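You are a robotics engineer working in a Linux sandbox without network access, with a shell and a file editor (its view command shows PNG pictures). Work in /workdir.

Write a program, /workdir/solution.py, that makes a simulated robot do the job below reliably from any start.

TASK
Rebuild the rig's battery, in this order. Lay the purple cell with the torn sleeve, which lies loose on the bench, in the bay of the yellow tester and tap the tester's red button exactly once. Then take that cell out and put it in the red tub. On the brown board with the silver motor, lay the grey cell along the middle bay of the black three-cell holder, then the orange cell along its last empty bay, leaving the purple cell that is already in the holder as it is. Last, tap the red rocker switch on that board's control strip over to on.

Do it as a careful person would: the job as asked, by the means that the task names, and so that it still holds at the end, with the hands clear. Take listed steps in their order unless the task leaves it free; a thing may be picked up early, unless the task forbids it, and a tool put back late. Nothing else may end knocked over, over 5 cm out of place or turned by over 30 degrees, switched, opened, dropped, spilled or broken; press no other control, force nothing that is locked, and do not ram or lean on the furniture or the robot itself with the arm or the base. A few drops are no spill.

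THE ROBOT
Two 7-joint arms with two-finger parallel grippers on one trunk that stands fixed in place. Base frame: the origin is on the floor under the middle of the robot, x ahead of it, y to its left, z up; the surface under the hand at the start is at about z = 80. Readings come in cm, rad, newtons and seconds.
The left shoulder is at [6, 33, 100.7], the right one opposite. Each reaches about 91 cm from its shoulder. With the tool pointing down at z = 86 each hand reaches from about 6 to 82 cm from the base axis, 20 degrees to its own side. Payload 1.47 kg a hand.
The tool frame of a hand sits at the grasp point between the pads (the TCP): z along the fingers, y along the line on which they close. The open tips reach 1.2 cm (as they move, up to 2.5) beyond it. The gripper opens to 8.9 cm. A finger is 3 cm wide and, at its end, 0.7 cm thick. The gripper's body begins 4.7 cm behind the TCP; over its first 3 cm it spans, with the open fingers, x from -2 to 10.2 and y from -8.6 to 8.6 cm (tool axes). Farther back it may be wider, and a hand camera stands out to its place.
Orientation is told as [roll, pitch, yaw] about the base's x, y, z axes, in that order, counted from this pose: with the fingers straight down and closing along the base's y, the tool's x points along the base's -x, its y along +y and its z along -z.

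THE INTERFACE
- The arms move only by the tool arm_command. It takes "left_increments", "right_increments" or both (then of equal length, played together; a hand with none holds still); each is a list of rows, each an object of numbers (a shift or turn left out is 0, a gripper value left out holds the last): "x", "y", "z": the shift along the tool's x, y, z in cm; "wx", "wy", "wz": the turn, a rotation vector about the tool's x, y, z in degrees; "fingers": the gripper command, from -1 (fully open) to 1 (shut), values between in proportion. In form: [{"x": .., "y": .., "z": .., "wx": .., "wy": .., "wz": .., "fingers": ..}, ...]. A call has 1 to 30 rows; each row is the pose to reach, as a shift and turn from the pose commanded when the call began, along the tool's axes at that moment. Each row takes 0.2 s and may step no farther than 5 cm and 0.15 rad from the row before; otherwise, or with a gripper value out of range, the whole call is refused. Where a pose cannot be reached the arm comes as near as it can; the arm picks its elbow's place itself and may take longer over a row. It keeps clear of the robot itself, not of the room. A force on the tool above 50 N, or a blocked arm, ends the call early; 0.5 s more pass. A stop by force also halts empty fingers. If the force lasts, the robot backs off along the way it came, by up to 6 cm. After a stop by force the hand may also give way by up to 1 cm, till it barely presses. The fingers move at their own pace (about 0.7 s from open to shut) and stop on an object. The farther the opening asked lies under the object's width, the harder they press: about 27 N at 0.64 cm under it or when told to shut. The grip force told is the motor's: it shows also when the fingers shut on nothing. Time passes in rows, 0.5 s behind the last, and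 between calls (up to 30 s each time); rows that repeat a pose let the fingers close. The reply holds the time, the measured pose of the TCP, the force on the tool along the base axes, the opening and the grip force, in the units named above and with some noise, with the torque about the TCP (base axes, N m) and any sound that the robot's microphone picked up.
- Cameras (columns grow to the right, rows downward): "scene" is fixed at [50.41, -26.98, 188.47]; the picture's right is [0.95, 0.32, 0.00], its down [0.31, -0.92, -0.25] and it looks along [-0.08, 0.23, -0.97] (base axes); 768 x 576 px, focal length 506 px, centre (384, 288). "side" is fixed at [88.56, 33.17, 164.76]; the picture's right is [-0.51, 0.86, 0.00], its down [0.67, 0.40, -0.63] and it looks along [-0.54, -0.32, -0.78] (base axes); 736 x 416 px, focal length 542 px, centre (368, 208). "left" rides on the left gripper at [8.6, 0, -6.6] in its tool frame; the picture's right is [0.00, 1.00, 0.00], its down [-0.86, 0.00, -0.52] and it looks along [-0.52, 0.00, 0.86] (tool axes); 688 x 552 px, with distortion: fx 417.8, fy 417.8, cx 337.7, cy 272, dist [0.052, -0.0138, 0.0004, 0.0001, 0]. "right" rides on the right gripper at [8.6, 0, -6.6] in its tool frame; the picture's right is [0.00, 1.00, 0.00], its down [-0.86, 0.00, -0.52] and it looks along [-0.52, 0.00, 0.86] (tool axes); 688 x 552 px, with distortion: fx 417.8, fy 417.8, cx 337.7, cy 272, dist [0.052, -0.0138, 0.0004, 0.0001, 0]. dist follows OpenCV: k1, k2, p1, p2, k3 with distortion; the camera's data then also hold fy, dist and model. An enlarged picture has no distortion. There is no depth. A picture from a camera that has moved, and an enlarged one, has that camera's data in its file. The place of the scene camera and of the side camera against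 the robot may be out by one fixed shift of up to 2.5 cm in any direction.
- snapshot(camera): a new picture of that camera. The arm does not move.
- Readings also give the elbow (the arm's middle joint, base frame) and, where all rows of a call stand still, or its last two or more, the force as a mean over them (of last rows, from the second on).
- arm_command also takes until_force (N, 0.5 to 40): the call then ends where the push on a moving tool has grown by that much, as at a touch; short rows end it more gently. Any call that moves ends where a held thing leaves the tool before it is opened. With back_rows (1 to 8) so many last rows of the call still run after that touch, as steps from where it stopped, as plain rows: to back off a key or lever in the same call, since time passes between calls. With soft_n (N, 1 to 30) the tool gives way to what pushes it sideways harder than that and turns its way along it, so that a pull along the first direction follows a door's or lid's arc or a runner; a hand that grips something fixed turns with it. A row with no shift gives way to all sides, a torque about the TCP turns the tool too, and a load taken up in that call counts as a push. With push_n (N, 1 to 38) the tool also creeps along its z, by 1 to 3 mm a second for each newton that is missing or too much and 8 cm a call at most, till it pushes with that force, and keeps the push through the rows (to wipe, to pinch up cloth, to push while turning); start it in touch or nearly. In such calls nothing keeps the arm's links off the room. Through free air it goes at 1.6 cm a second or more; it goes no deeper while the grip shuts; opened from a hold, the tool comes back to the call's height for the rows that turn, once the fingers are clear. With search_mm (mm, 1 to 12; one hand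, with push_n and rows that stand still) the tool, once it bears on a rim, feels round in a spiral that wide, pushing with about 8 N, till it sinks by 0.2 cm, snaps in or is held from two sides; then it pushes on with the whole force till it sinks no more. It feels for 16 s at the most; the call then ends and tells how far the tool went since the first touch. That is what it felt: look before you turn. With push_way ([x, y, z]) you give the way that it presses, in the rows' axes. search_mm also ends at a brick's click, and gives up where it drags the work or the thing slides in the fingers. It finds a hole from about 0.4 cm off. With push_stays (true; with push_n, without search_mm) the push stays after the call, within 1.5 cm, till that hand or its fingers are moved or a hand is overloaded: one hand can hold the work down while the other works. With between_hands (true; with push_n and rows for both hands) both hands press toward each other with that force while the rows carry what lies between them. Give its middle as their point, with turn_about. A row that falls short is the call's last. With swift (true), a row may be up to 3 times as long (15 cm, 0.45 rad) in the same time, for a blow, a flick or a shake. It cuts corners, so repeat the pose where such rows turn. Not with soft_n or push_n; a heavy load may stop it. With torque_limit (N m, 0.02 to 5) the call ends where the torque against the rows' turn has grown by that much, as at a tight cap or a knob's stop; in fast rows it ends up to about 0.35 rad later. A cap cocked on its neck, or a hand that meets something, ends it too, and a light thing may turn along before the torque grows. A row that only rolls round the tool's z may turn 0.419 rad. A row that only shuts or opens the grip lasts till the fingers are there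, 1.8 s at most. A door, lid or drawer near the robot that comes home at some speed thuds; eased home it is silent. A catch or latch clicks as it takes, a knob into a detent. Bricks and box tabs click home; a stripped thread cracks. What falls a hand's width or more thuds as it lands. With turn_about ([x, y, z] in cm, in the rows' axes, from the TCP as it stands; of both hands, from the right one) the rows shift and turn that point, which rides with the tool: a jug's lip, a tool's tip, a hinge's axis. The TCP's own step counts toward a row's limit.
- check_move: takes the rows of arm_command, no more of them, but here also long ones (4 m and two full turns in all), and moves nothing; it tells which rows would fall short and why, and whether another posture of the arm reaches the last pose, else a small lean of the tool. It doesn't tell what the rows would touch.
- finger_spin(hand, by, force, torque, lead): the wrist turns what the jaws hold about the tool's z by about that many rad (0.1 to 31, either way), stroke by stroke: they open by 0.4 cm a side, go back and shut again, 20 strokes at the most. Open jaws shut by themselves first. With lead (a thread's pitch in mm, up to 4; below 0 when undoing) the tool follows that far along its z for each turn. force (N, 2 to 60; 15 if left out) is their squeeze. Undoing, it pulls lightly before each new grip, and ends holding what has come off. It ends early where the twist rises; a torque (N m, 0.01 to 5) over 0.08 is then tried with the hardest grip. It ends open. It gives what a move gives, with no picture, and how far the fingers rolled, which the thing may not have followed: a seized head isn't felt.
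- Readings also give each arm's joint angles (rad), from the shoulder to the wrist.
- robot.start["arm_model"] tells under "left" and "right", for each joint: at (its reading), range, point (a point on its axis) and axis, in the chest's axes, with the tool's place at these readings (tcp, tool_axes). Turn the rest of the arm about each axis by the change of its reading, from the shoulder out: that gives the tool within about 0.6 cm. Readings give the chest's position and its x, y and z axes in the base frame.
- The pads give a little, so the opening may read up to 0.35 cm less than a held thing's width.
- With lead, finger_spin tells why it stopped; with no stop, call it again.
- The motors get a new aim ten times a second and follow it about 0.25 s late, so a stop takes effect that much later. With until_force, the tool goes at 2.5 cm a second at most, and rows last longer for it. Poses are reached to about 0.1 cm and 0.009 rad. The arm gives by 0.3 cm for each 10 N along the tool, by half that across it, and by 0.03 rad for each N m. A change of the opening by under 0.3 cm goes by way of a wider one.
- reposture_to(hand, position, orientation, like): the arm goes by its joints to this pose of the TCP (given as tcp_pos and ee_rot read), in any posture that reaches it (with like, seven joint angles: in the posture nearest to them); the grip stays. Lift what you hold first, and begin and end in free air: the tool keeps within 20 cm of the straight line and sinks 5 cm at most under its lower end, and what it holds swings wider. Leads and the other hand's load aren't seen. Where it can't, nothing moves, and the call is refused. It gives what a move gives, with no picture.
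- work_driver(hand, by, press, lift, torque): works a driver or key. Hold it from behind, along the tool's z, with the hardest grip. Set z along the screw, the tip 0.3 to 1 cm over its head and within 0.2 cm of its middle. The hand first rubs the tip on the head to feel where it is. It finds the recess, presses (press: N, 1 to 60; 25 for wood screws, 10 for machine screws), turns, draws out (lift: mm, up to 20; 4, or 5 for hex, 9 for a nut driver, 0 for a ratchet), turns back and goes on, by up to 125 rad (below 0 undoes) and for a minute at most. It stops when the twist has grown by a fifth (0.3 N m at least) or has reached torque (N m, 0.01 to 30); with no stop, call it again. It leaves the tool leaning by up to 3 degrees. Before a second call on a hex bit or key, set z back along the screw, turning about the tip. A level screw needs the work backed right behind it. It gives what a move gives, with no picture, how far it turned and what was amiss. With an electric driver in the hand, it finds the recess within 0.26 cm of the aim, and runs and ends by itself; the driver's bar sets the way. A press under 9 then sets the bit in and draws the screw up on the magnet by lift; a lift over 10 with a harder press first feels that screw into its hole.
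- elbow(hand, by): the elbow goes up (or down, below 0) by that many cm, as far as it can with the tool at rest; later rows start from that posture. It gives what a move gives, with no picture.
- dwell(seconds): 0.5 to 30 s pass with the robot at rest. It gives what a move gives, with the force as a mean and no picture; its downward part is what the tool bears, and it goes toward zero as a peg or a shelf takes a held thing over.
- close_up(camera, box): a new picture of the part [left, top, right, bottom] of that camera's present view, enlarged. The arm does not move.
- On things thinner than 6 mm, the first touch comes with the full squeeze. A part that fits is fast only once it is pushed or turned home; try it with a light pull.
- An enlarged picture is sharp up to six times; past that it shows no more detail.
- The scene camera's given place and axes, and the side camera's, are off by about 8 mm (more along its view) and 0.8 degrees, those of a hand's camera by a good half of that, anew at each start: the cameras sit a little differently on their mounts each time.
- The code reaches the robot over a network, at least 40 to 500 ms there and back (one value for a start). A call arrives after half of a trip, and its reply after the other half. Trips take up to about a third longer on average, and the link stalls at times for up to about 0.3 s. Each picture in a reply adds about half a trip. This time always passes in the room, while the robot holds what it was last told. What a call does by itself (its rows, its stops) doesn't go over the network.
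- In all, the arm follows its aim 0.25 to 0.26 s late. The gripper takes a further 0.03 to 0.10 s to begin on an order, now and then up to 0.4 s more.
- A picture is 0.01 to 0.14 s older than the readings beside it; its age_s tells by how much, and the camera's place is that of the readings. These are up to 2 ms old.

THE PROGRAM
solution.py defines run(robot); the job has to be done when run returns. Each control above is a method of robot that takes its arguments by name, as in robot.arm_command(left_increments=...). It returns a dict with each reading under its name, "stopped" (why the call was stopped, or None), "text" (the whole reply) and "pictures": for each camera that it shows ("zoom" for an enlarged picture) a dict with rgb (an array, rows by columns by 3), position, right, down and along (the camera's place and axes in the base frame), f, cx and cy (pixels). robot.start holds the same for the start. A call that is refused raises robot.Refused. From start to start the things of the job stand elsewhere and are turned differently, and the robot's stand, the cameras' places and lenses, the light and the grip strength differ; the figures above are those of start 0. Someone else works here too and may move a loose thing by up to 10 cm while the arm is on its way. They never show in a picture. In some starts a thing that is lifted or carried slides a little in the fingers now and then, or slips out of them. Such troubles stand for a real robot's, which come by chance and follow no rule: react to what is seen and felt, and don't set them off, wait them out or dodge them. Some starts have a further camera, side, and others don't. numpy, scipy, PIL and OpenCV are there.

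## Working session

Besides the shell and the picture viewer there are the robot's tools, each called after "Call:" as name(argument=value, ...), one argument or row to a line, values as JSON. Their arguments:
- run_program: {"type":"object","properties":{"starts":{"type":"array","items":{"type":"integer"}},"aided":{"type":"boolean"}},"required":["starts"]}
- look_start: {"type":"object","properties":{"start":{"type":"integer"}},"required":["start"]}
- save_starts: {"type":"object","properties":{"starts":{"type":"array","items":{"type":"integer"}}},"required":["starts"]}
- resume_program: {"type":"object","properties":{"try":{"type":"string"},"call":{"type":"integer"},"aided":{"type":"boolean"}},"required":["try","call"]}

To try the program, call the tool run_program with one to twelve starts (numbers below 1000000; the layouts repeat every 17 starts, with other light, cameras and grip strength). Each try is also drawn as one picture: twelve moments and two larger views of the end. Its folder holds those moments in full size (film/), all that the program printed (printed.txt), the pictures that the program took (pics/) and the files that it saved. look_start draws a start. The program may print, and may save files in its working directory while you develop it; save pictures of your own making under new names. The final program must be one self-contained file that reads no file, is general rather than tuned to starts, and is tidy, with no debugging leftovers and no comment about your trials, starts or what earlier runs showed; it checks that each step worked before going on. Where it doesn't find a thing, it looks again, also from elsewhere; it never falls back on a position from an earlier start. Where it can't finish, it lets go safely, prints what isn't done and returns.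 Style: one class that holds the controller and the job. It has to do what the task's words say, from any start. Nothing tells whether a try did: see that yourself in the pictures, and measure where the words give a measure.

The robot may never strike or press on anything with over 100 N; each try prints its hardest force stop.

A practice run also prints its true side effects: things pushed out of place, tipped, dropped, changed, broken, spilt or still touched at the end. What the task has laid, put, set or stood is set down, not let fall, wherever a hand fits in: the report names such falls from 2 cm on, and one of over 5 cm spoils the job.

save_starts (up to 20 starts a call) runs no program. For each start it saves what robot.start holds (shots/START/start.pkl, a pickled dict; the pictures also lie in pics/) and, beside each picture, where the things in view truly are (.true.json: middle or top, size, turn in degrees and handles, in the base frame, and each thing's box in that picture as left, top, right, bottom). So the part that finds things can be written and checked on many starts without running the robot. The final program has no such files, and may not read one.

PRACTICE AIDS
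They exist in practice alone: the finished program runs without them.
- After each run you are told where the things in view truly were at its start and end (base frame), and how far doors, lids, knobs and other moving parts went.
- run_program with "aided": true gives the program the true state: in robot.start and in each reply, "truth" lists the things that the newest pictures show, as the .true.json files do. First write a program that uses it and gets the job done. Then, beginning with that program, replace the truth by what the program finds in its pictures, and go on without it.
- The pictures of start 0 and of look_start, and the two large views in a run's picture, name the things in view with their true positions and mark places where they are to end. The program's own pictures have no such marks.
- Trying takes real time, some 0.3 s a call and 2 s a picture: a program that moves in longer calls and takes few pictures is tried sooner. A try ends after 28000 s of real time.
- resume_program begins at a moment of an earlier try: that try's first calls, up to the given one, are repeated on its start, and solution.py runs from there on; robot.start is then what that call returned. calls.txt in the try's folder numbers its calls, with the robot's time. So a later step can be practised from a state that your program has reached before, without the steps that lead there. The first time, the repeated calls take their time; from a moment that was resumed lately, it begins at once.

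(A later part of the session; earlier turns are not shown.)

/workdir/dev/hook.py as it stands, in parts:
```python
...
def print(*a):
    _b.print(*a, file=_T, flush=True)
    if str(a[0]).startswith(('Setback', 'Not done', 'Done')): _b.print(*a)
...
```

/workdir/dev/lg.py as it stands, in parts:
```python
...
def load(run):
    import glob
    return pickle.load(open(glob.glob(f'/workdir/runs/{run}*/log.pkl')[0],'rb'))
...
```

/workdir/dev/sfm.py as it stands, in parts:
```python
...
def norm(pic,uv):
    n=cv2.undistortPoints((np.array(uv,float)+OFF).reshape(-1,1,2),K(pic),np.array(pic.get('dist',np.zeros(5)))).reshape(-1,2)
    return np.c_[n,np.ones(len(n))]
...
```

Call:
run_program(
  starts=[4,5,13,14,15,16],
  aided=true,
)

```text
start 4: the program ran to its end; ended at 332 s after 156 calls; force stops 0; side effects: none; picture: runs/021_start4/film.png
truly, at the start (base frame, cm): lithium cell with the torn sleeve middle [40.3, -14.4, 80.9], turned 22.0 degrees; tester bay top [53.0, -16.8, 81.3], turned -90.0 degrees; test button middle [49.1, -19.9, 82.3], slid to -0.0 (shut 0.0, open 0.2); spent cell tub middle [53.7, -39.5, 82.0], turned 136.0 degrees; grey lithium cell middle [52.7, 18.5, 80.9], turned -90.0 degrees; centre holder bay top [74.6, -2.8, 80.4], turned -88.0 degrees; orange lithium cell middle [59.9, 29.5, 80.9], turned -5.0 degrees; front holder bay top [72.6, -2.4, 80.4], turned -88.0 degrees; load switch middle [63.8, 20.0, 82.4], turned to -12.0 degrees (shut -12.0, open 12.0); cell tester middle [50.4, -17.0, 81.5], turned -90.0 degrees; tester bay spring middle [53.0, -20.2, 82.2], slid to -0.16 (shut -0.2, open 0.1); speed dial middle [63.8, 10.5, 82.9], turned to 0.0 degrees (shut 0.0, open 240.0); charge switch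 middle [63.8, 15.5, 82.4], turned to -12.0 degrees (shut -12.0, open 12.0); fan test button middle [63.8, 4.8, 82.5], slid to -0.0 (shut 0.0, open 0.2); fibreboard mounting pad middle [64.0, -26.5, 80.3], turned -98.0 degrees; battery board middle [69.0, 8.5, 82.2], turned -90.0 degrees
truly, at the end (base frame, cm): lithium cell with the torn sleeve middle [54.3, -39.4, 81.1], turned -43.0 degrees; tester bay top [53.2, -16.9, 81.3], turned -91.0 degrees; test button middle [49.2, -20.0, 82.3], slid to -0.0 (shut 0.0, open 0.2); spent cell tub middle [53.7, -39.5, 82.0], turned 136.0 degrees; grey lithium cell middle [74.6, -2.8, 81.4], turned -88.0 degrees; centre holder bay top [74.6, -2.8, 80.4], turned -88.0 degrees; orange lithium cell middle [72.5, -2.4, 81.4], turned 92.0 degrees; front holder bay top [72.6, -2.4, 80.4], turned -88.0 degrees; load switch middle [63.8, 20.0, 82.4], turned to 12.0 degrees (shut -12.0, open 12.0); cap middle [46.5, -70.0, 92.9], turned -90.0 degrees; bottle of rinse water middle [46.5, -70.0, 86.8], turned -90.0 degrees; flux cleaning toothbrush middle [37.5, -75.0, 80.8], turned -82.0 degrees; fibreboard offcut middle [63.0, 35.0, 80.1], turned -20.0 degrees; cell tester middle [50.6, -17.1, 81.5], turned -91.0 degrees; fibreboard mounting pad middle [64.0, -26.5, 80.3], turned -98.0 degrees
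truly, parts that move: test button slides from 0 (shut) to 2 (open) mm: -0 at the start, -0 to -0 on the way, -0 at the end; load switch turns from -12 (shut) to 12 (open) degrees: -12 at the start, -12 to 12 on the way, 12 at the end; tester bay spring slides from -2 (shut) to 1 (open) mm: -1.6 at the start, -1.6 to 1.2 on the way, -1.6 at the end; speed dial turns from 0 (shut) to 240 (open) degrees: 0 at the start, 0 to 0 on the way, 0 at the end; charge switch turns from -12 (shut) to 12 (open) degrees: -12 at the start, -12 to -12 on the way, -12 at the end; fan test button slides from 0 (shut) to 2 (open) mm: -0 at the start, -0 to -0 on the way, -0 at the end; centre holder bay spring slides from -2 (shut) to 1 (open) mm: -1.6 at the start, -1.6 to -0.1 on the way, -0.1 at the end; front holder bay spring slides from -2 (shut) to 1 (open) mm: -1.6 at the start, -1.6 to -1.6 on the way, -1.6 at the end
Done.

start 5: the program ran to its end; ended at 353 s after 164 calls; force stops 0; side effects: none; picture: runs/021_start5/film.png
truly, at the start (base frame, cm): lithium cell with the torn sleeve middle [22.7, 24.6, 80.9], turned -88.0 degrees; tester bay top [43.0, -6.8, 81.3], turned -90.0 degrees; test button middle [39.1, -9.9, 82.3], slid to -0.0 (shut 0.0, open 0.2); spent cell tub middle [33.8, -22.0, 82.0], turned -158.0 degrees; grey lithium cell middle [29.8, -7.6, 80.9], turned -96.0 degrees; centre holder bay top [64.6, 7.2, 80.4], turned -88.0 degrees; orange lithium cell middle [36.7, 32.2, 80.9], turned 30.0 degrees; front holder bay top [62.6, 7.6, 80.4], turned -88.0 degrees; load switch middle [53.8, 30.0, 82.4], turned to -12.0 degrees (shut -12.0, open 12.0); tester bay spring middle [43.0, -10.2, 82.2], slid to -0.16 (shut -0.2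, open 0.1); cell tester middle [40.4, -7.0, 81.5], turned -90.0 degrees; charge switch middle [53.8, 25.5, 82.4], turned to -12.0 degrees (shut -12.0, open 12.0); speed dial middle [53.8, 20.5, 82.9], turned to 0.0 degrees (shut 0.0, open 240.0); fan test button middle [53.8, 14.8, 82.5], slid to -0.0 (shut 0.0, open 0.2); fibreboard mounting pad middle [54.0, -16.5, 80.3], turned -98.0 degrees; battery board middle [59.0, 18.5, 82.2], turned -90.0 degrees
truly, at the end (base frame, cm): lithium cell with the torn sleeve middle [34.1, -21.9, 81.1], turned 22.0 degrees; tester bay top [43.0, -7.0, 81.3], turned -92.0 degrees; test button middle [39.0, -10.1, 82.3], slid to -0.0 (shut 0.0, open 0.2); spent cell tub middle [33.8, -22.0, 82.0], turned -158.0 degrees; grey lithium cell middle [64.6, 7.2, 81.4], turned -87.0 degrees; centre holder bay top [64.6, 7.2, 80.4], turned -88.0 degrees; orange lithium cell middle [62.6, 7.6, 81.4], turned 92.0 degrees; front holder bay top [62.6, 7.6, 80.4], turned -88.0 degrees; load switch middle [53.9, 29.9, 82.4], turned to 12.0 degrees (shut -12.0, open 12.0); fibreboard offcut middle [53.0, 45.0, 80.1], turned -20.0 degrees; charge switch middle [53.8, 25.4, 82.4], turned to -12.0 degrees (shut -12.0, open 12.0); fibreboard offcut middle [60.0, 43.8, 80.1], turned 20.0 degrees; speed dial middle [53.8, 20.4, 82.9], turned to 0.0 degrees (shut 0.0, open 240.0); green lithium cell middle [65.6, -48.7, 81.1], turned 90.0 degrees; heatproof board middle [61.0, 59.0, 80.2], turned -90.0 degrees; wired circuit board middle [61.0, 60.0, 81.0], turned -84.0 degrees
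truly, parts that move: test button slides from 0 (shut) to 2 (open) mm: -0 at the start, -0 to -0 on the way, -0 at the end; load switch turns from -12 (shut) to 12 (open) degrees: -12 at the start, -12 to 12 on the way, 12 at the end; tester bay spring slides from -2 (shut) to 1 (open) mm: -1.6 at the start, -1.6 to 0.6 on the way, -1.6 at the end; charge switch turns from -12 (shut) to 12 (open) degrees: -12 at the start, -12 to -12 on the way, -12 at the end; speed dial turns from 0 (shut) to 240 (open) degrees: 0 at the start, 0 to 0 on the way, 0 at the end; fan test button slides from 0 (shut) to 2 (open) mm: -0 at the start, -0 to -0 on the way, -0 at the end; glue gun trigger turns from 0 (shut) to 16 (open) degrees: -0 at the start, -0 to -0 on the way, -0 at the end; front holder bay spring slides from -2 (shut) to 1 (open) mm: -1.6 at the start, -1.6 to -1.6 on the way, -1.6 at the end
Done.

start 13: the program ran to its end; ended at 311 s after 151 calls; force stops 0; side effects: none; picture: runs/021_start13/film.png
truly, at the start (base frame, cm): lithium cell with the torn sleeve middle [27.8, 8.5, 80.9], turned -58.0 degrees; tester bay top [48.0, -11.8, 81.3], turned -90.0 degrees; test button middle [44.1, -14.9, 82.3], slid to -0.0 (shut 0.0, open 0.2); spent cell tub middle [55.0, -32.9, 82.0], turned -26.0 degrees; grey lithium cell middle [42.8, 16.9, 80.9], turned 71.0 degrees; centre holder bay top [69.6, 2.2, 80.4], turned -88.0 degrees; orange lithium cell middle [41.3, 34.6, 80.9], turned 9.0 degrees; front holder bay top [67.6, 2.6, 80.4], turned -88.0 degrees; load switch middle [58.8, 25.0, 82.4], turned to -12.0 degrees (shut -12.0, open 12.0); tester bay spring middle [48.0, -15.2, 82.2], slid to -0.16 (shut -0.2, open 0.1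); cell tester middle [45.4, -12.0, 81.5], turned -90.0 degrees; speed dial middle [58.8, 15.5, 82.9], turned to 0.0 degrees (shut 0.0, open 240.0); charge switch middle [58.8, 20.5, 82.4], turned to -12.0 degrees (shut -12.0, open 12.0); fan test button middle [58.8, 9.8, 82.5], slid to -0.0 (shut 0.0, open 0.2); battery board middle [64.0, 13.5, 82.2], turned -90.0 degrees; red motor wire middle [65.7, 9.3, 83.8]
truly, at the end (base frame, cm): lithium cell with the torn sleeve middle [55.3, -33.2, 81.1], turned -26.0 degrees; tester bay top [48.2, -12.1, 81.3], turned -92.0 degrees; test button middle [44.2, -15.1, 82.3], slid to -0.0 (shut 0.0, open 0.2); spent cell tub middle [55.0, -32.9, 82.0], turned -26.0 degrees; grey lithium cell middle [69.6, 2.2, 81.4], turned -88.0 degrees; centre holder bay top [69.6, 2.2, 80.4], turned -88.0 degrees; orange lithium cell middle [67.6, 2.6, 81.4], turned 92.0 degrees; front holder bay top [67.6, 2.6, 80.4], turned -88.0 degrees; load switch middle [58.8, 25.0, 82.4], turned to 12.0 degrees (shut -12.0, open 12.0); cap middle [41.5, -65.0, 92.9], turned -90.0 degrees; bottle of rinse water middle [41.5, -65.0, 86.8], turned -90.0 degrees; flux cleaning toothbrush middle [32.5, -70.0, 80.8], turned -82.0 degrees; fibreboard offcut middle [58.0, 40.0, 80.1], turned -20.0 degrees; lab beaker middle [43.0, -75.5, 84.7], turned -90.0 degrees; fibreboard offcut middle [65.0, 38.8, 80.1], turned 20.0 degrees; charge switch middle [58.8, 20.5, 82.4], turned to -12.0 degrees (shut -12.0, open 12.0)
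truly, parts that move: test button slides from 0 (shut) to 2 (open) mm: -0 at the start, -0 to -0 on the way, -0 at the end; load switch turns from -12 (shut) to 12 (open) degrees: -12 at the start, -12 to 12 on the way, 12 at the end; tester bay spring slides from -2 (shut) to 1 (open) mm: -1.6 at the start, -1.6 to 1.1 on the way, -1.6 at the end; speed dial turns from 0 (shut) to 240 (open) degrees: 0 at the start, 0 to 0 on the way, 0 at the end; charge switch turns from -12 (shut) to 12 (open) degrees: -12 at the start, -12 to -12 on the way, -12 at the end; fan test button slides from 0 (shut) to 2 (open) mm: -0 at the start, -0 to -0 on the way, -0 at the end; front holder bay spring slides from -2 (shut) to 1 (open) mm: -1.6 at the start, -1.6 to -1.6 on the way, -1.6 at the end; motor shaft turns from 0 (shut) to 360 (open) degrees: 0 at the start, 0 to 526.4 on the way, 526.4 at the end
Done.

start 14: the program ran to its end; ended at 376 s after 154 calls; force stops 0; side effects: none; picture: runs/021_start14/film.png
truly, at the start (base frame, cm): lithium cell with the torn sleeve middle [28.0, 2.6, 80.9], turned -131.0 degrees; tester bay top [48.0, -11.8, 81.3], turned -90.0 degrees; test button middle [44.1, -14.9, 82.3], slid to -0.0 (shut 0.0, open 0.2); spent cell tub middle [32.2, -24.5, 82.0], turned 1.0 degrees; grey lithium cell middle [36.7, 26.8, 80.9], turned 63.0 degrees; centre holder bay top [69.6, 2.2, 80.4], turned -88.0 degrees; orange lithium cell middle [33.5, -4.4, 80.9], turned 91.0 degrees; front holder bay top [67.6, 2.6, 80.4], turned -88.0 degrees; load switch middle [58.8, 25.0, 82.4], turned to -12.0 degrees (shut -12.0, open 12.0); tester bay spring middle [48.0, -15.2, 82.2], slid to -0.16 (shut -0.2, open 0.1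); cell tester middle [45.4, -12.0, 81.5], turned -90.0 degrees; speed dial middle [58.8, 15.5, 82.9], turned to 0.0 degrees (shut 0.0, open 240.0); charge switch middle [58.8, 20.5, 82.4], turned to -12.0 degrees (shut -12.0, open 12.0); fan test button middle [58.8, 9.8, 82.5], slid to -0.0 (shut 0.0, open 0.2); battery board middle [64.0, 13.5, 82.2], turned -90.0 degrees; fibreboard mounting pad middle [59.0, -21.5, 80.3], turned -98.0 degrees
truly, at the end (base frame, cm): lithium cell with the torn sleeve middle [32.6, -24.5, 81.1], turned 0.0 degrees; tester bay top [47.9, -11.7, 81.3], turned -89.0 degrees; test button middle [44.1, -15.0, 82.3], slid to -0.0 (shut 0.0, open 0.2); spent cell tub middle [32.2, -24.5, 82.0], turned 1.0 degrees; grey lithium cell middle [69.6, 2.2, 81.4], turned -88.0 degrees; centre holder bay top [69.5, 2.2, 80.4], turned -88.0 degrees; orange lithium cell middle [67.6, 2.6, 81.4], turned 92.0 degrees; front holder bay top [67.5, 2.6, 80.4], turned -88.0 degrees; load switch middle [58.8, 25.0, 82.4], turned to 12.0 degrees (shut -12.0, open 12.0); cap middle [41.5, -65.0, 92.9], turned -90.0 degrees; bottle of rinse water middle [41.5, -65.0, 86.8], turned -90.0 degrees; flux cleaning toothbrush middle [32.5, -70.0, 80.8], turned -82.0 degrees; fibreboard offcut middle [58.0, 40.0, 80.1], turned -20.0 degrees; lab beaker middle [43.0, -75.5, 84.7], turned -90.0 degrees; fibreboard offcut middle [65.0, 38.8, 80.1], turned 20.0 degrees; charge switch middle [58.8, 20.5, 82.4], turned to -12.0 degrees (shut -12.0, open 12.0)
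truly, parts that move: test button slides from 0 (shut) to 2 (open) mm: -0 at the start, -0 to -0 on the way, -0 at the end; load switch turns from -12 (shut) to 12 (open) degrees: -12 at the start, -12 to 12 on the way, 12 at the end; tester bay spring slides from -2 (shut) to 1 (open) mm: -1.6 at the start, -1.6 to 0.9 on the way, -1.6 at the end; speed dial turns from 0 (shut) to 240 (open) degrees: 0 at the start, 0 to 0 on the way, 0 at the end; charge switch turns from -12 (shut) to 12 (open) degrees: -12 at the start, -12 to -12 on the way, -12 at the end; fan test button slides from 0 (shut) to 2 (open) mm: -0 at the start, -0 to -0 on the way, -0 at the end; front holder bay spring slides from -2 (shut) to 1 (open) mm: -1.6 at the start, -1.6 to -0.1 on the way, -0.1 at the end; motor shaft turns from 0 (shut) to 360 (open) degrees: 0 at the start, 0 to 619.8 on the way, 619.8 at the end
Done.

start 15: the program ran to its end; ended at 301 s after 150 calls; force stops 0; side effects: none; picture: runs/021_start15/film.png
truly, at the start (base frame, cm): lithium cell with the torn sleeve middle [34.2, -2.6, 80.9], turned 90.0 degrees; tester bay top [48.0, -11.8, 81.3], turned -90.0 degrees; test button middle [44.1, -14.9, 82.3], slid to -0.0 (shut 0.0, open 0.2); spent cell tub middle [53.3, -40.7, 82.0], turned -152.0 degrees; grey lithium cell middle [35.6, 16.9, 80.9], turned -127.0 degrees; centre holder bay top [69.6, 2.2, 80.4], turned -88.0 degrees; orange lithium cell middle [50.1, 3.0, 80.9], turned 110.0 degrees; front holder bay top [67.6, 2.6, 80.4], turned -88.0 degrees; load switch middle [58.8, 25.0, 82.4], turned to -12.0 degrees (shut -12.0, open 12.0); tester bay spring middle [48.0, -15.2, 82.2], slid to -0.16 (shut -0.2, open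 0.1); cell tester middle [45.4, -12.0, 81.5], turned -90.0 degrees; fibreboard mounting pad middle [59.0, -21.5, 80.3], turned -98.0 degrees; speed dial middle [58.8, 15.5, 82.9], turned to 0.0 degrees (shut 0.0, open 240.0); fan test button middle [58.8, 9.8, 82.5], slid to -0.0 (shut 0.0, open 0.2); charge switch middle [58.8, 20.5, 82.4], turned to -12.0 degrees (shut -12.0, open 12.0); front holder bay spring middle [67.7, -0.8, 81.4], slid to -0.16 (shut -0.2, open 0.1)
truly, at the end (base frame, cm): lithium cell with the torn sleeve middle [53.8, -40.8, 81.1], turned 28.0 degrees; tester bay top [48.0, -11.8, 81.3], turned -90.0 degrees; test button middle [44.1, -14.9, 82.3], slid to -0.0 (shut 0.0, open 0.2); spent cell tub middle [53.3, -40.7, 82.0], turned -152.0 degrees; grey lithium cell middle [69.6, 2.3, 81.4], turned -88.0 degrees; centre holder bay top [69.5, 2.3, 80.4], turned -88.0 degrees; orange lithium cell middle [67.6, 2.7, 81.4], turned 92.0 degrees; front holder bay top [67.5, 2.7, 80.4], turned -88.0 degrees; load switch middle [58.8, 25.0, 82.4], turned to 12.0 degrees (shut -12.0, open 12.0); cap middle [41.5, -65.0, 92.9], turned -90.0 degrees; bottle of rinse water middle [41.5, -65.0, 86.8], turned -90.0 degrees; fibreboard offcut middle [58.0, 40.0, 80.1], turned -20.0 degrees; flux cleaning toothbrush middle [32.5, -70.0, 80.8], turned -82.0 degrees; lab beaker middle [43.0, -75.5, 84.7], turned -90.0 degrees; fibreboard offcut middle [65.0, 38.8, 80.1], turned 20.0 degrees; charge switch middle [58.8, 20.5, 82.4], turned to -12.0 degrees (shut -12.0, open 12.0)
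truly, parts that move: test button slides from 0 (shut) to 2 (open) mm: -0 at the start, -0 to -0 on the way, -0 at the end; load switch turns from -12 (shut) to 12 (open) degrees: -12 at the start, -12 to 12 on the way, 12 at the end; tester bay spring slides from -2 (shut) to 1 (open) mm: -1.6 at the start, -1.6 to 0.4 on the way, -1.6 at the end; speed dial turns from 0 (shut) to 240 (open) degrees: 0 at the start, 0 to 0 on the way, 0 at the end; fan test button slides from 0 (shut) to 2 (open) mm: -0 at the start, -0 to -0 on the way, -0 at the end; charge switch turns from -12 (shut) to 12 (open) degrees: -12 at the start, -12 to -12 on the way, -12 at the end; front holder bay spring slides from -2 (shut) to 1 (open) mm: -1.6 at the start, -1.6 to 0.2 on the way, -0.1 at the end; back holder bay spring slides from -2 (shut) to 1 (open) mm: -0.1 at the start, -0.2 to -0.1 on the way, -0.1 at the end
Done.

start 16: the program ran to its end; ended at 336 s after 152 calls; force stops 0; side effects: none; picture: runs/021_start16/film.png
truly, at the start (base frame, cm): lithium cell with the torn sleeve middle [29.8, 4.9, 80.9], turned 110.0 degrees; tester bay top [48.0, -11.8, 81.3], turned -90.0 degrees; test button middle [44.1, -14.9, 82.3], slid to -0.0 (shut 0.0, open 0.2); spent cell tub middle [39.3, -50.0, 82.0], turned -146.0 degrees; grey lithium cell middle [37.6, 15.8, 80.9], turned 72.0 degrees; centre holder bay top [69.6, 2.2, 80.4], turned -88.0 degrees; orange lithium cell middle [48.7, 5.1, 80.9], turned -112.0 degrees; front holder bay top [67.6, 2.6, 80.4], turned -88.0 degrees; load switch middle [58.8, 25.0, 82.4], turned to -12.0 degrees (shut -12.0, open 12.0); tester bay spring middle [48.0, -15.2, 82.2], slid to -0.16 (shut -0.2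, open 0.1); cell tester middle [45.4, -12.0, 81.5], turned -90.0 degrees; speed dial middle [58.8, 15.5, 82.9], turned to 0.0 degrees (shut 0.0, open 240.0); charge switch middle [58.8, 20.5, 82.4], turned to -12.0 degrees (shut -12.0, open 12.0); fan test button middle [58.8, 9.8, 82.5], slid to -0.0 (shut 0.0, open 0.2); battery board middle [64.0, 13.5, 82.2], turned -90.0 degrees; red motor wire middle [65.7, 9.3, 83.8]
truly, at the end (base frame, cm): lithium cell with the torn sleeve middle [39.5, -49.8, 81.1], turned 35.0 degrees; tester bay top [48.0, -12.2, 81.3], turned -93.0 degrees; test button middle [44.0, -15.1, 82.3], slid to -0.0 (shut 0.0, open 0.2); spent cell tub middle [39.3, -50.0, 82.0], turned -146.0 degrees; grey lithium cell middle [69.5, 2.2, 81.4], turned -88.0 degrees; centre holder bay top [69.5, 2.2, 80.4], turned -88.0 degrees; orange lithium cell middle [67.6, 2.6, 81.4], turned 92.0 degrees; front holder bay top [67.6, 2.6, 80.4], turned -88.0 degrees; load switch middle [58.8, 25.0, 82.4], turned to 12.0 degrees (shut -12.0, open 12.0); cap middle [41.5, -65.0, 92.9], turned -90.0 degrees; bottle of rinse water middle [41.5, -65.0, 86.8], turned -90.0 degrees; fibreboard offcut middle [58.0, 40.0, 80.1], turned -20.0 degrees; flux cleaning toothbrush middle [32.5, -70.0, 80.8], turned -82.0 degrees; lab beaker middle [43.0, -75.5, 84.7], turned -90.0 degrees; fibreboard offcut middle [65.0, 38.8, 80.1], turned 20.0 degrees; charge switch middle [58.8, 20.5, 82.4], turned to -12.0 degrees (shut -12.0, open 12.0)
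truly, parts that move: test button slides from 0 (shut) to 2 (open) mm: -0 at the start, -0 to -0 on the way, -0 at the end; load switch turns from -12 (shut) to 12 (open) degrees: -12 at the start, -12 to 12 on the way, 12 at the end; tester bay spring slides from -2 (shut) to 1 (open) mm: -1.6 at the start, -1.6 to 0.8 on the way, -1.6 at the end; speed dial turns from 0 (shut) to 240 (open) degrees: 0 at the start, 0 to 0 on the way, 0 at the end; charge switch turns from -12 (shut) to 12 (open) degrees: -12 at the start, -12 to -12 on the way, -12 at the end; fan test button slides from 0 (shut) to 2 (open) mm: -0 at the start, -0 to -0 on the way, -0 at the end; front holder bay spring slides from -2 (shut) to 1 (open) mm: -1.6 at the start, -1.6 to -0.1 on the way, -0.1 at the end; back holder bay spring slides from -2 (shut) to 1 (open) mm: -0.1 at the start, -0.2 to -0.1 on the way, -0.1 at the end
Done.
```

```bash
cd /workdir/dev && cat > mv.py <<'E'
import pickle,glob,os,sys,numpy as np
sys.path.insert(0,'/workdir/dev')
np.set_printoptions(suppress=True, precision=2, linewidth=200)
pat=sys.argv[1:] 
for p in pat:
  for d in sorted(glob.glob(f'/workdir/runs/{p}*')):
    if not os.path.exists(d+'/log.pkl'): continue
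    L=pickle.load(open(d+'/log.pkl','rb'))
    last={}; out=[]
    for i,e in enumerate(L):
        for n,t in e['truth'].items():
            c=t.get('middle') or t.get('top')
            if c is None: continue
            c=np.array(c)
            if n in last and np.linalg.norm(c-last[n])>1.0 and 'spring' not in n and 'wire' not in n:
                if not(c[2]>83 or last[n][2]>83 or abs(c[2]-last[n][2])>0.25): out.append(f'#{i+1} {n} {last[n]} -> {c}')
            last[n]=c
    print(os.path.basename(d), out)
E
python3 mv.py 019 020 021; grep -h measure_grip ../runs/02*/trace.txt | awk '{print $6,$7,$8,$9,$10}' | cut -c1-50 | tr '\n' ';'
```

```text
019_start1 []
019_start2 []
019_start3 []
019_start4 []
019_start5 []
019_start6 []
020_start10 []
020_start11 []
020_start12 []
020_start7 []
020_start8 []
020_start9 []
021_start13 []
021_start14 []
021_start15 []
021_start16 []
021_start4 []
021_start5 []
{centre=[-0.76 0. 2.29] pitch=-1.31 score=0.55;{centre=[0.85 0. 2.22] pitch=0.00 score=0.58;{centre=[-0.6 0. 2.26] pitch=-0.65 score=0.61;{centre=[0.7 0. 2.12] pitch=0.65 score=0.61;{centre=[0.66 0. 2.2 ] pitch=-1.31;{centre=[-0.82 0. 2.25] pitch=-0.65 score=0.63;{centre=[-0.83 0. 2.36] pitch=-1.15 score=0.58;{centre=[0.66 0. 2.19] pitch=0.65 score=0.64;{centre=[-0.79 0. 2.35] pitch=-1.31 score=0.65;{centre=[0.79 0. 2.23] pitch=0.00 score=0.58;{centre=[0.83 0. 2.26] pitch=0.65 score=0.59;{centre=[-0.89 0. 2.15] pitch=-2.62 score=0.57;{centre=[0.61 0. 2.29] pitch=1.31 score=0.57;{centre=[0.79 0. 2.2 ] pitch=0.65;{centre=[-0.75 0. 2.23] pitch=-2.23 score=0.60;{centre=[0.55 0. 2.33] pitch=2.62 score=0.45;{centre=[-0.76 0. 2.25] pitch=-0.33 score=0.52;{centre=[0.58 0. 2.3 ] pitch=1.31;{centre=[0.76 0. 2.22] pitch=0.65 score=0.60;{centre=[0.86 0. 2.27] pitch=0.38 score=0.60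;{centre=[0.76 0. 2.22] pitch=0.00 score=0.61;{centre=[-0.74 0. 2.2 ] pitch=-2.49;{centre=[0.66 0. 2.29] pitch=0.33 score=0.63;{centre=[-0.61 0. 2.27] pitch=-0.33 score=0.63;{centre=[0.79 0. 2.2 ] pitch=0.00;{centre=[0.79 0. 2.17] pitch=0.33 score=0.57;{centre=[-0.61 0. 2.26] pitch=-1.31 score=0.59;{centre=[0.84 0. 2.11] pitch=-0.21 score=0.48;{centre=[0.79 0. 2.15] pitch=0.00 score=0.61;{centre=[-0.64 0. 2.2 ] pitch=-0.33;{centre=[0.61 0. 2.35] pitch=1.64 score=0.57;{centre=[0.76 0. 2.19] pitch=-0.00 score=0.59;{centre=[0.72 0. 2.23] pitch=0.13 score=0.61;{centre=[-0.62 0. 2.21] pitch=-1.96 score=0.51;{centre=[0.74 0. 2.24] pitch=-2.10 score=0.57;{centre=[0.71 0. 2.09] pitch=0.13 score=0.59;
```

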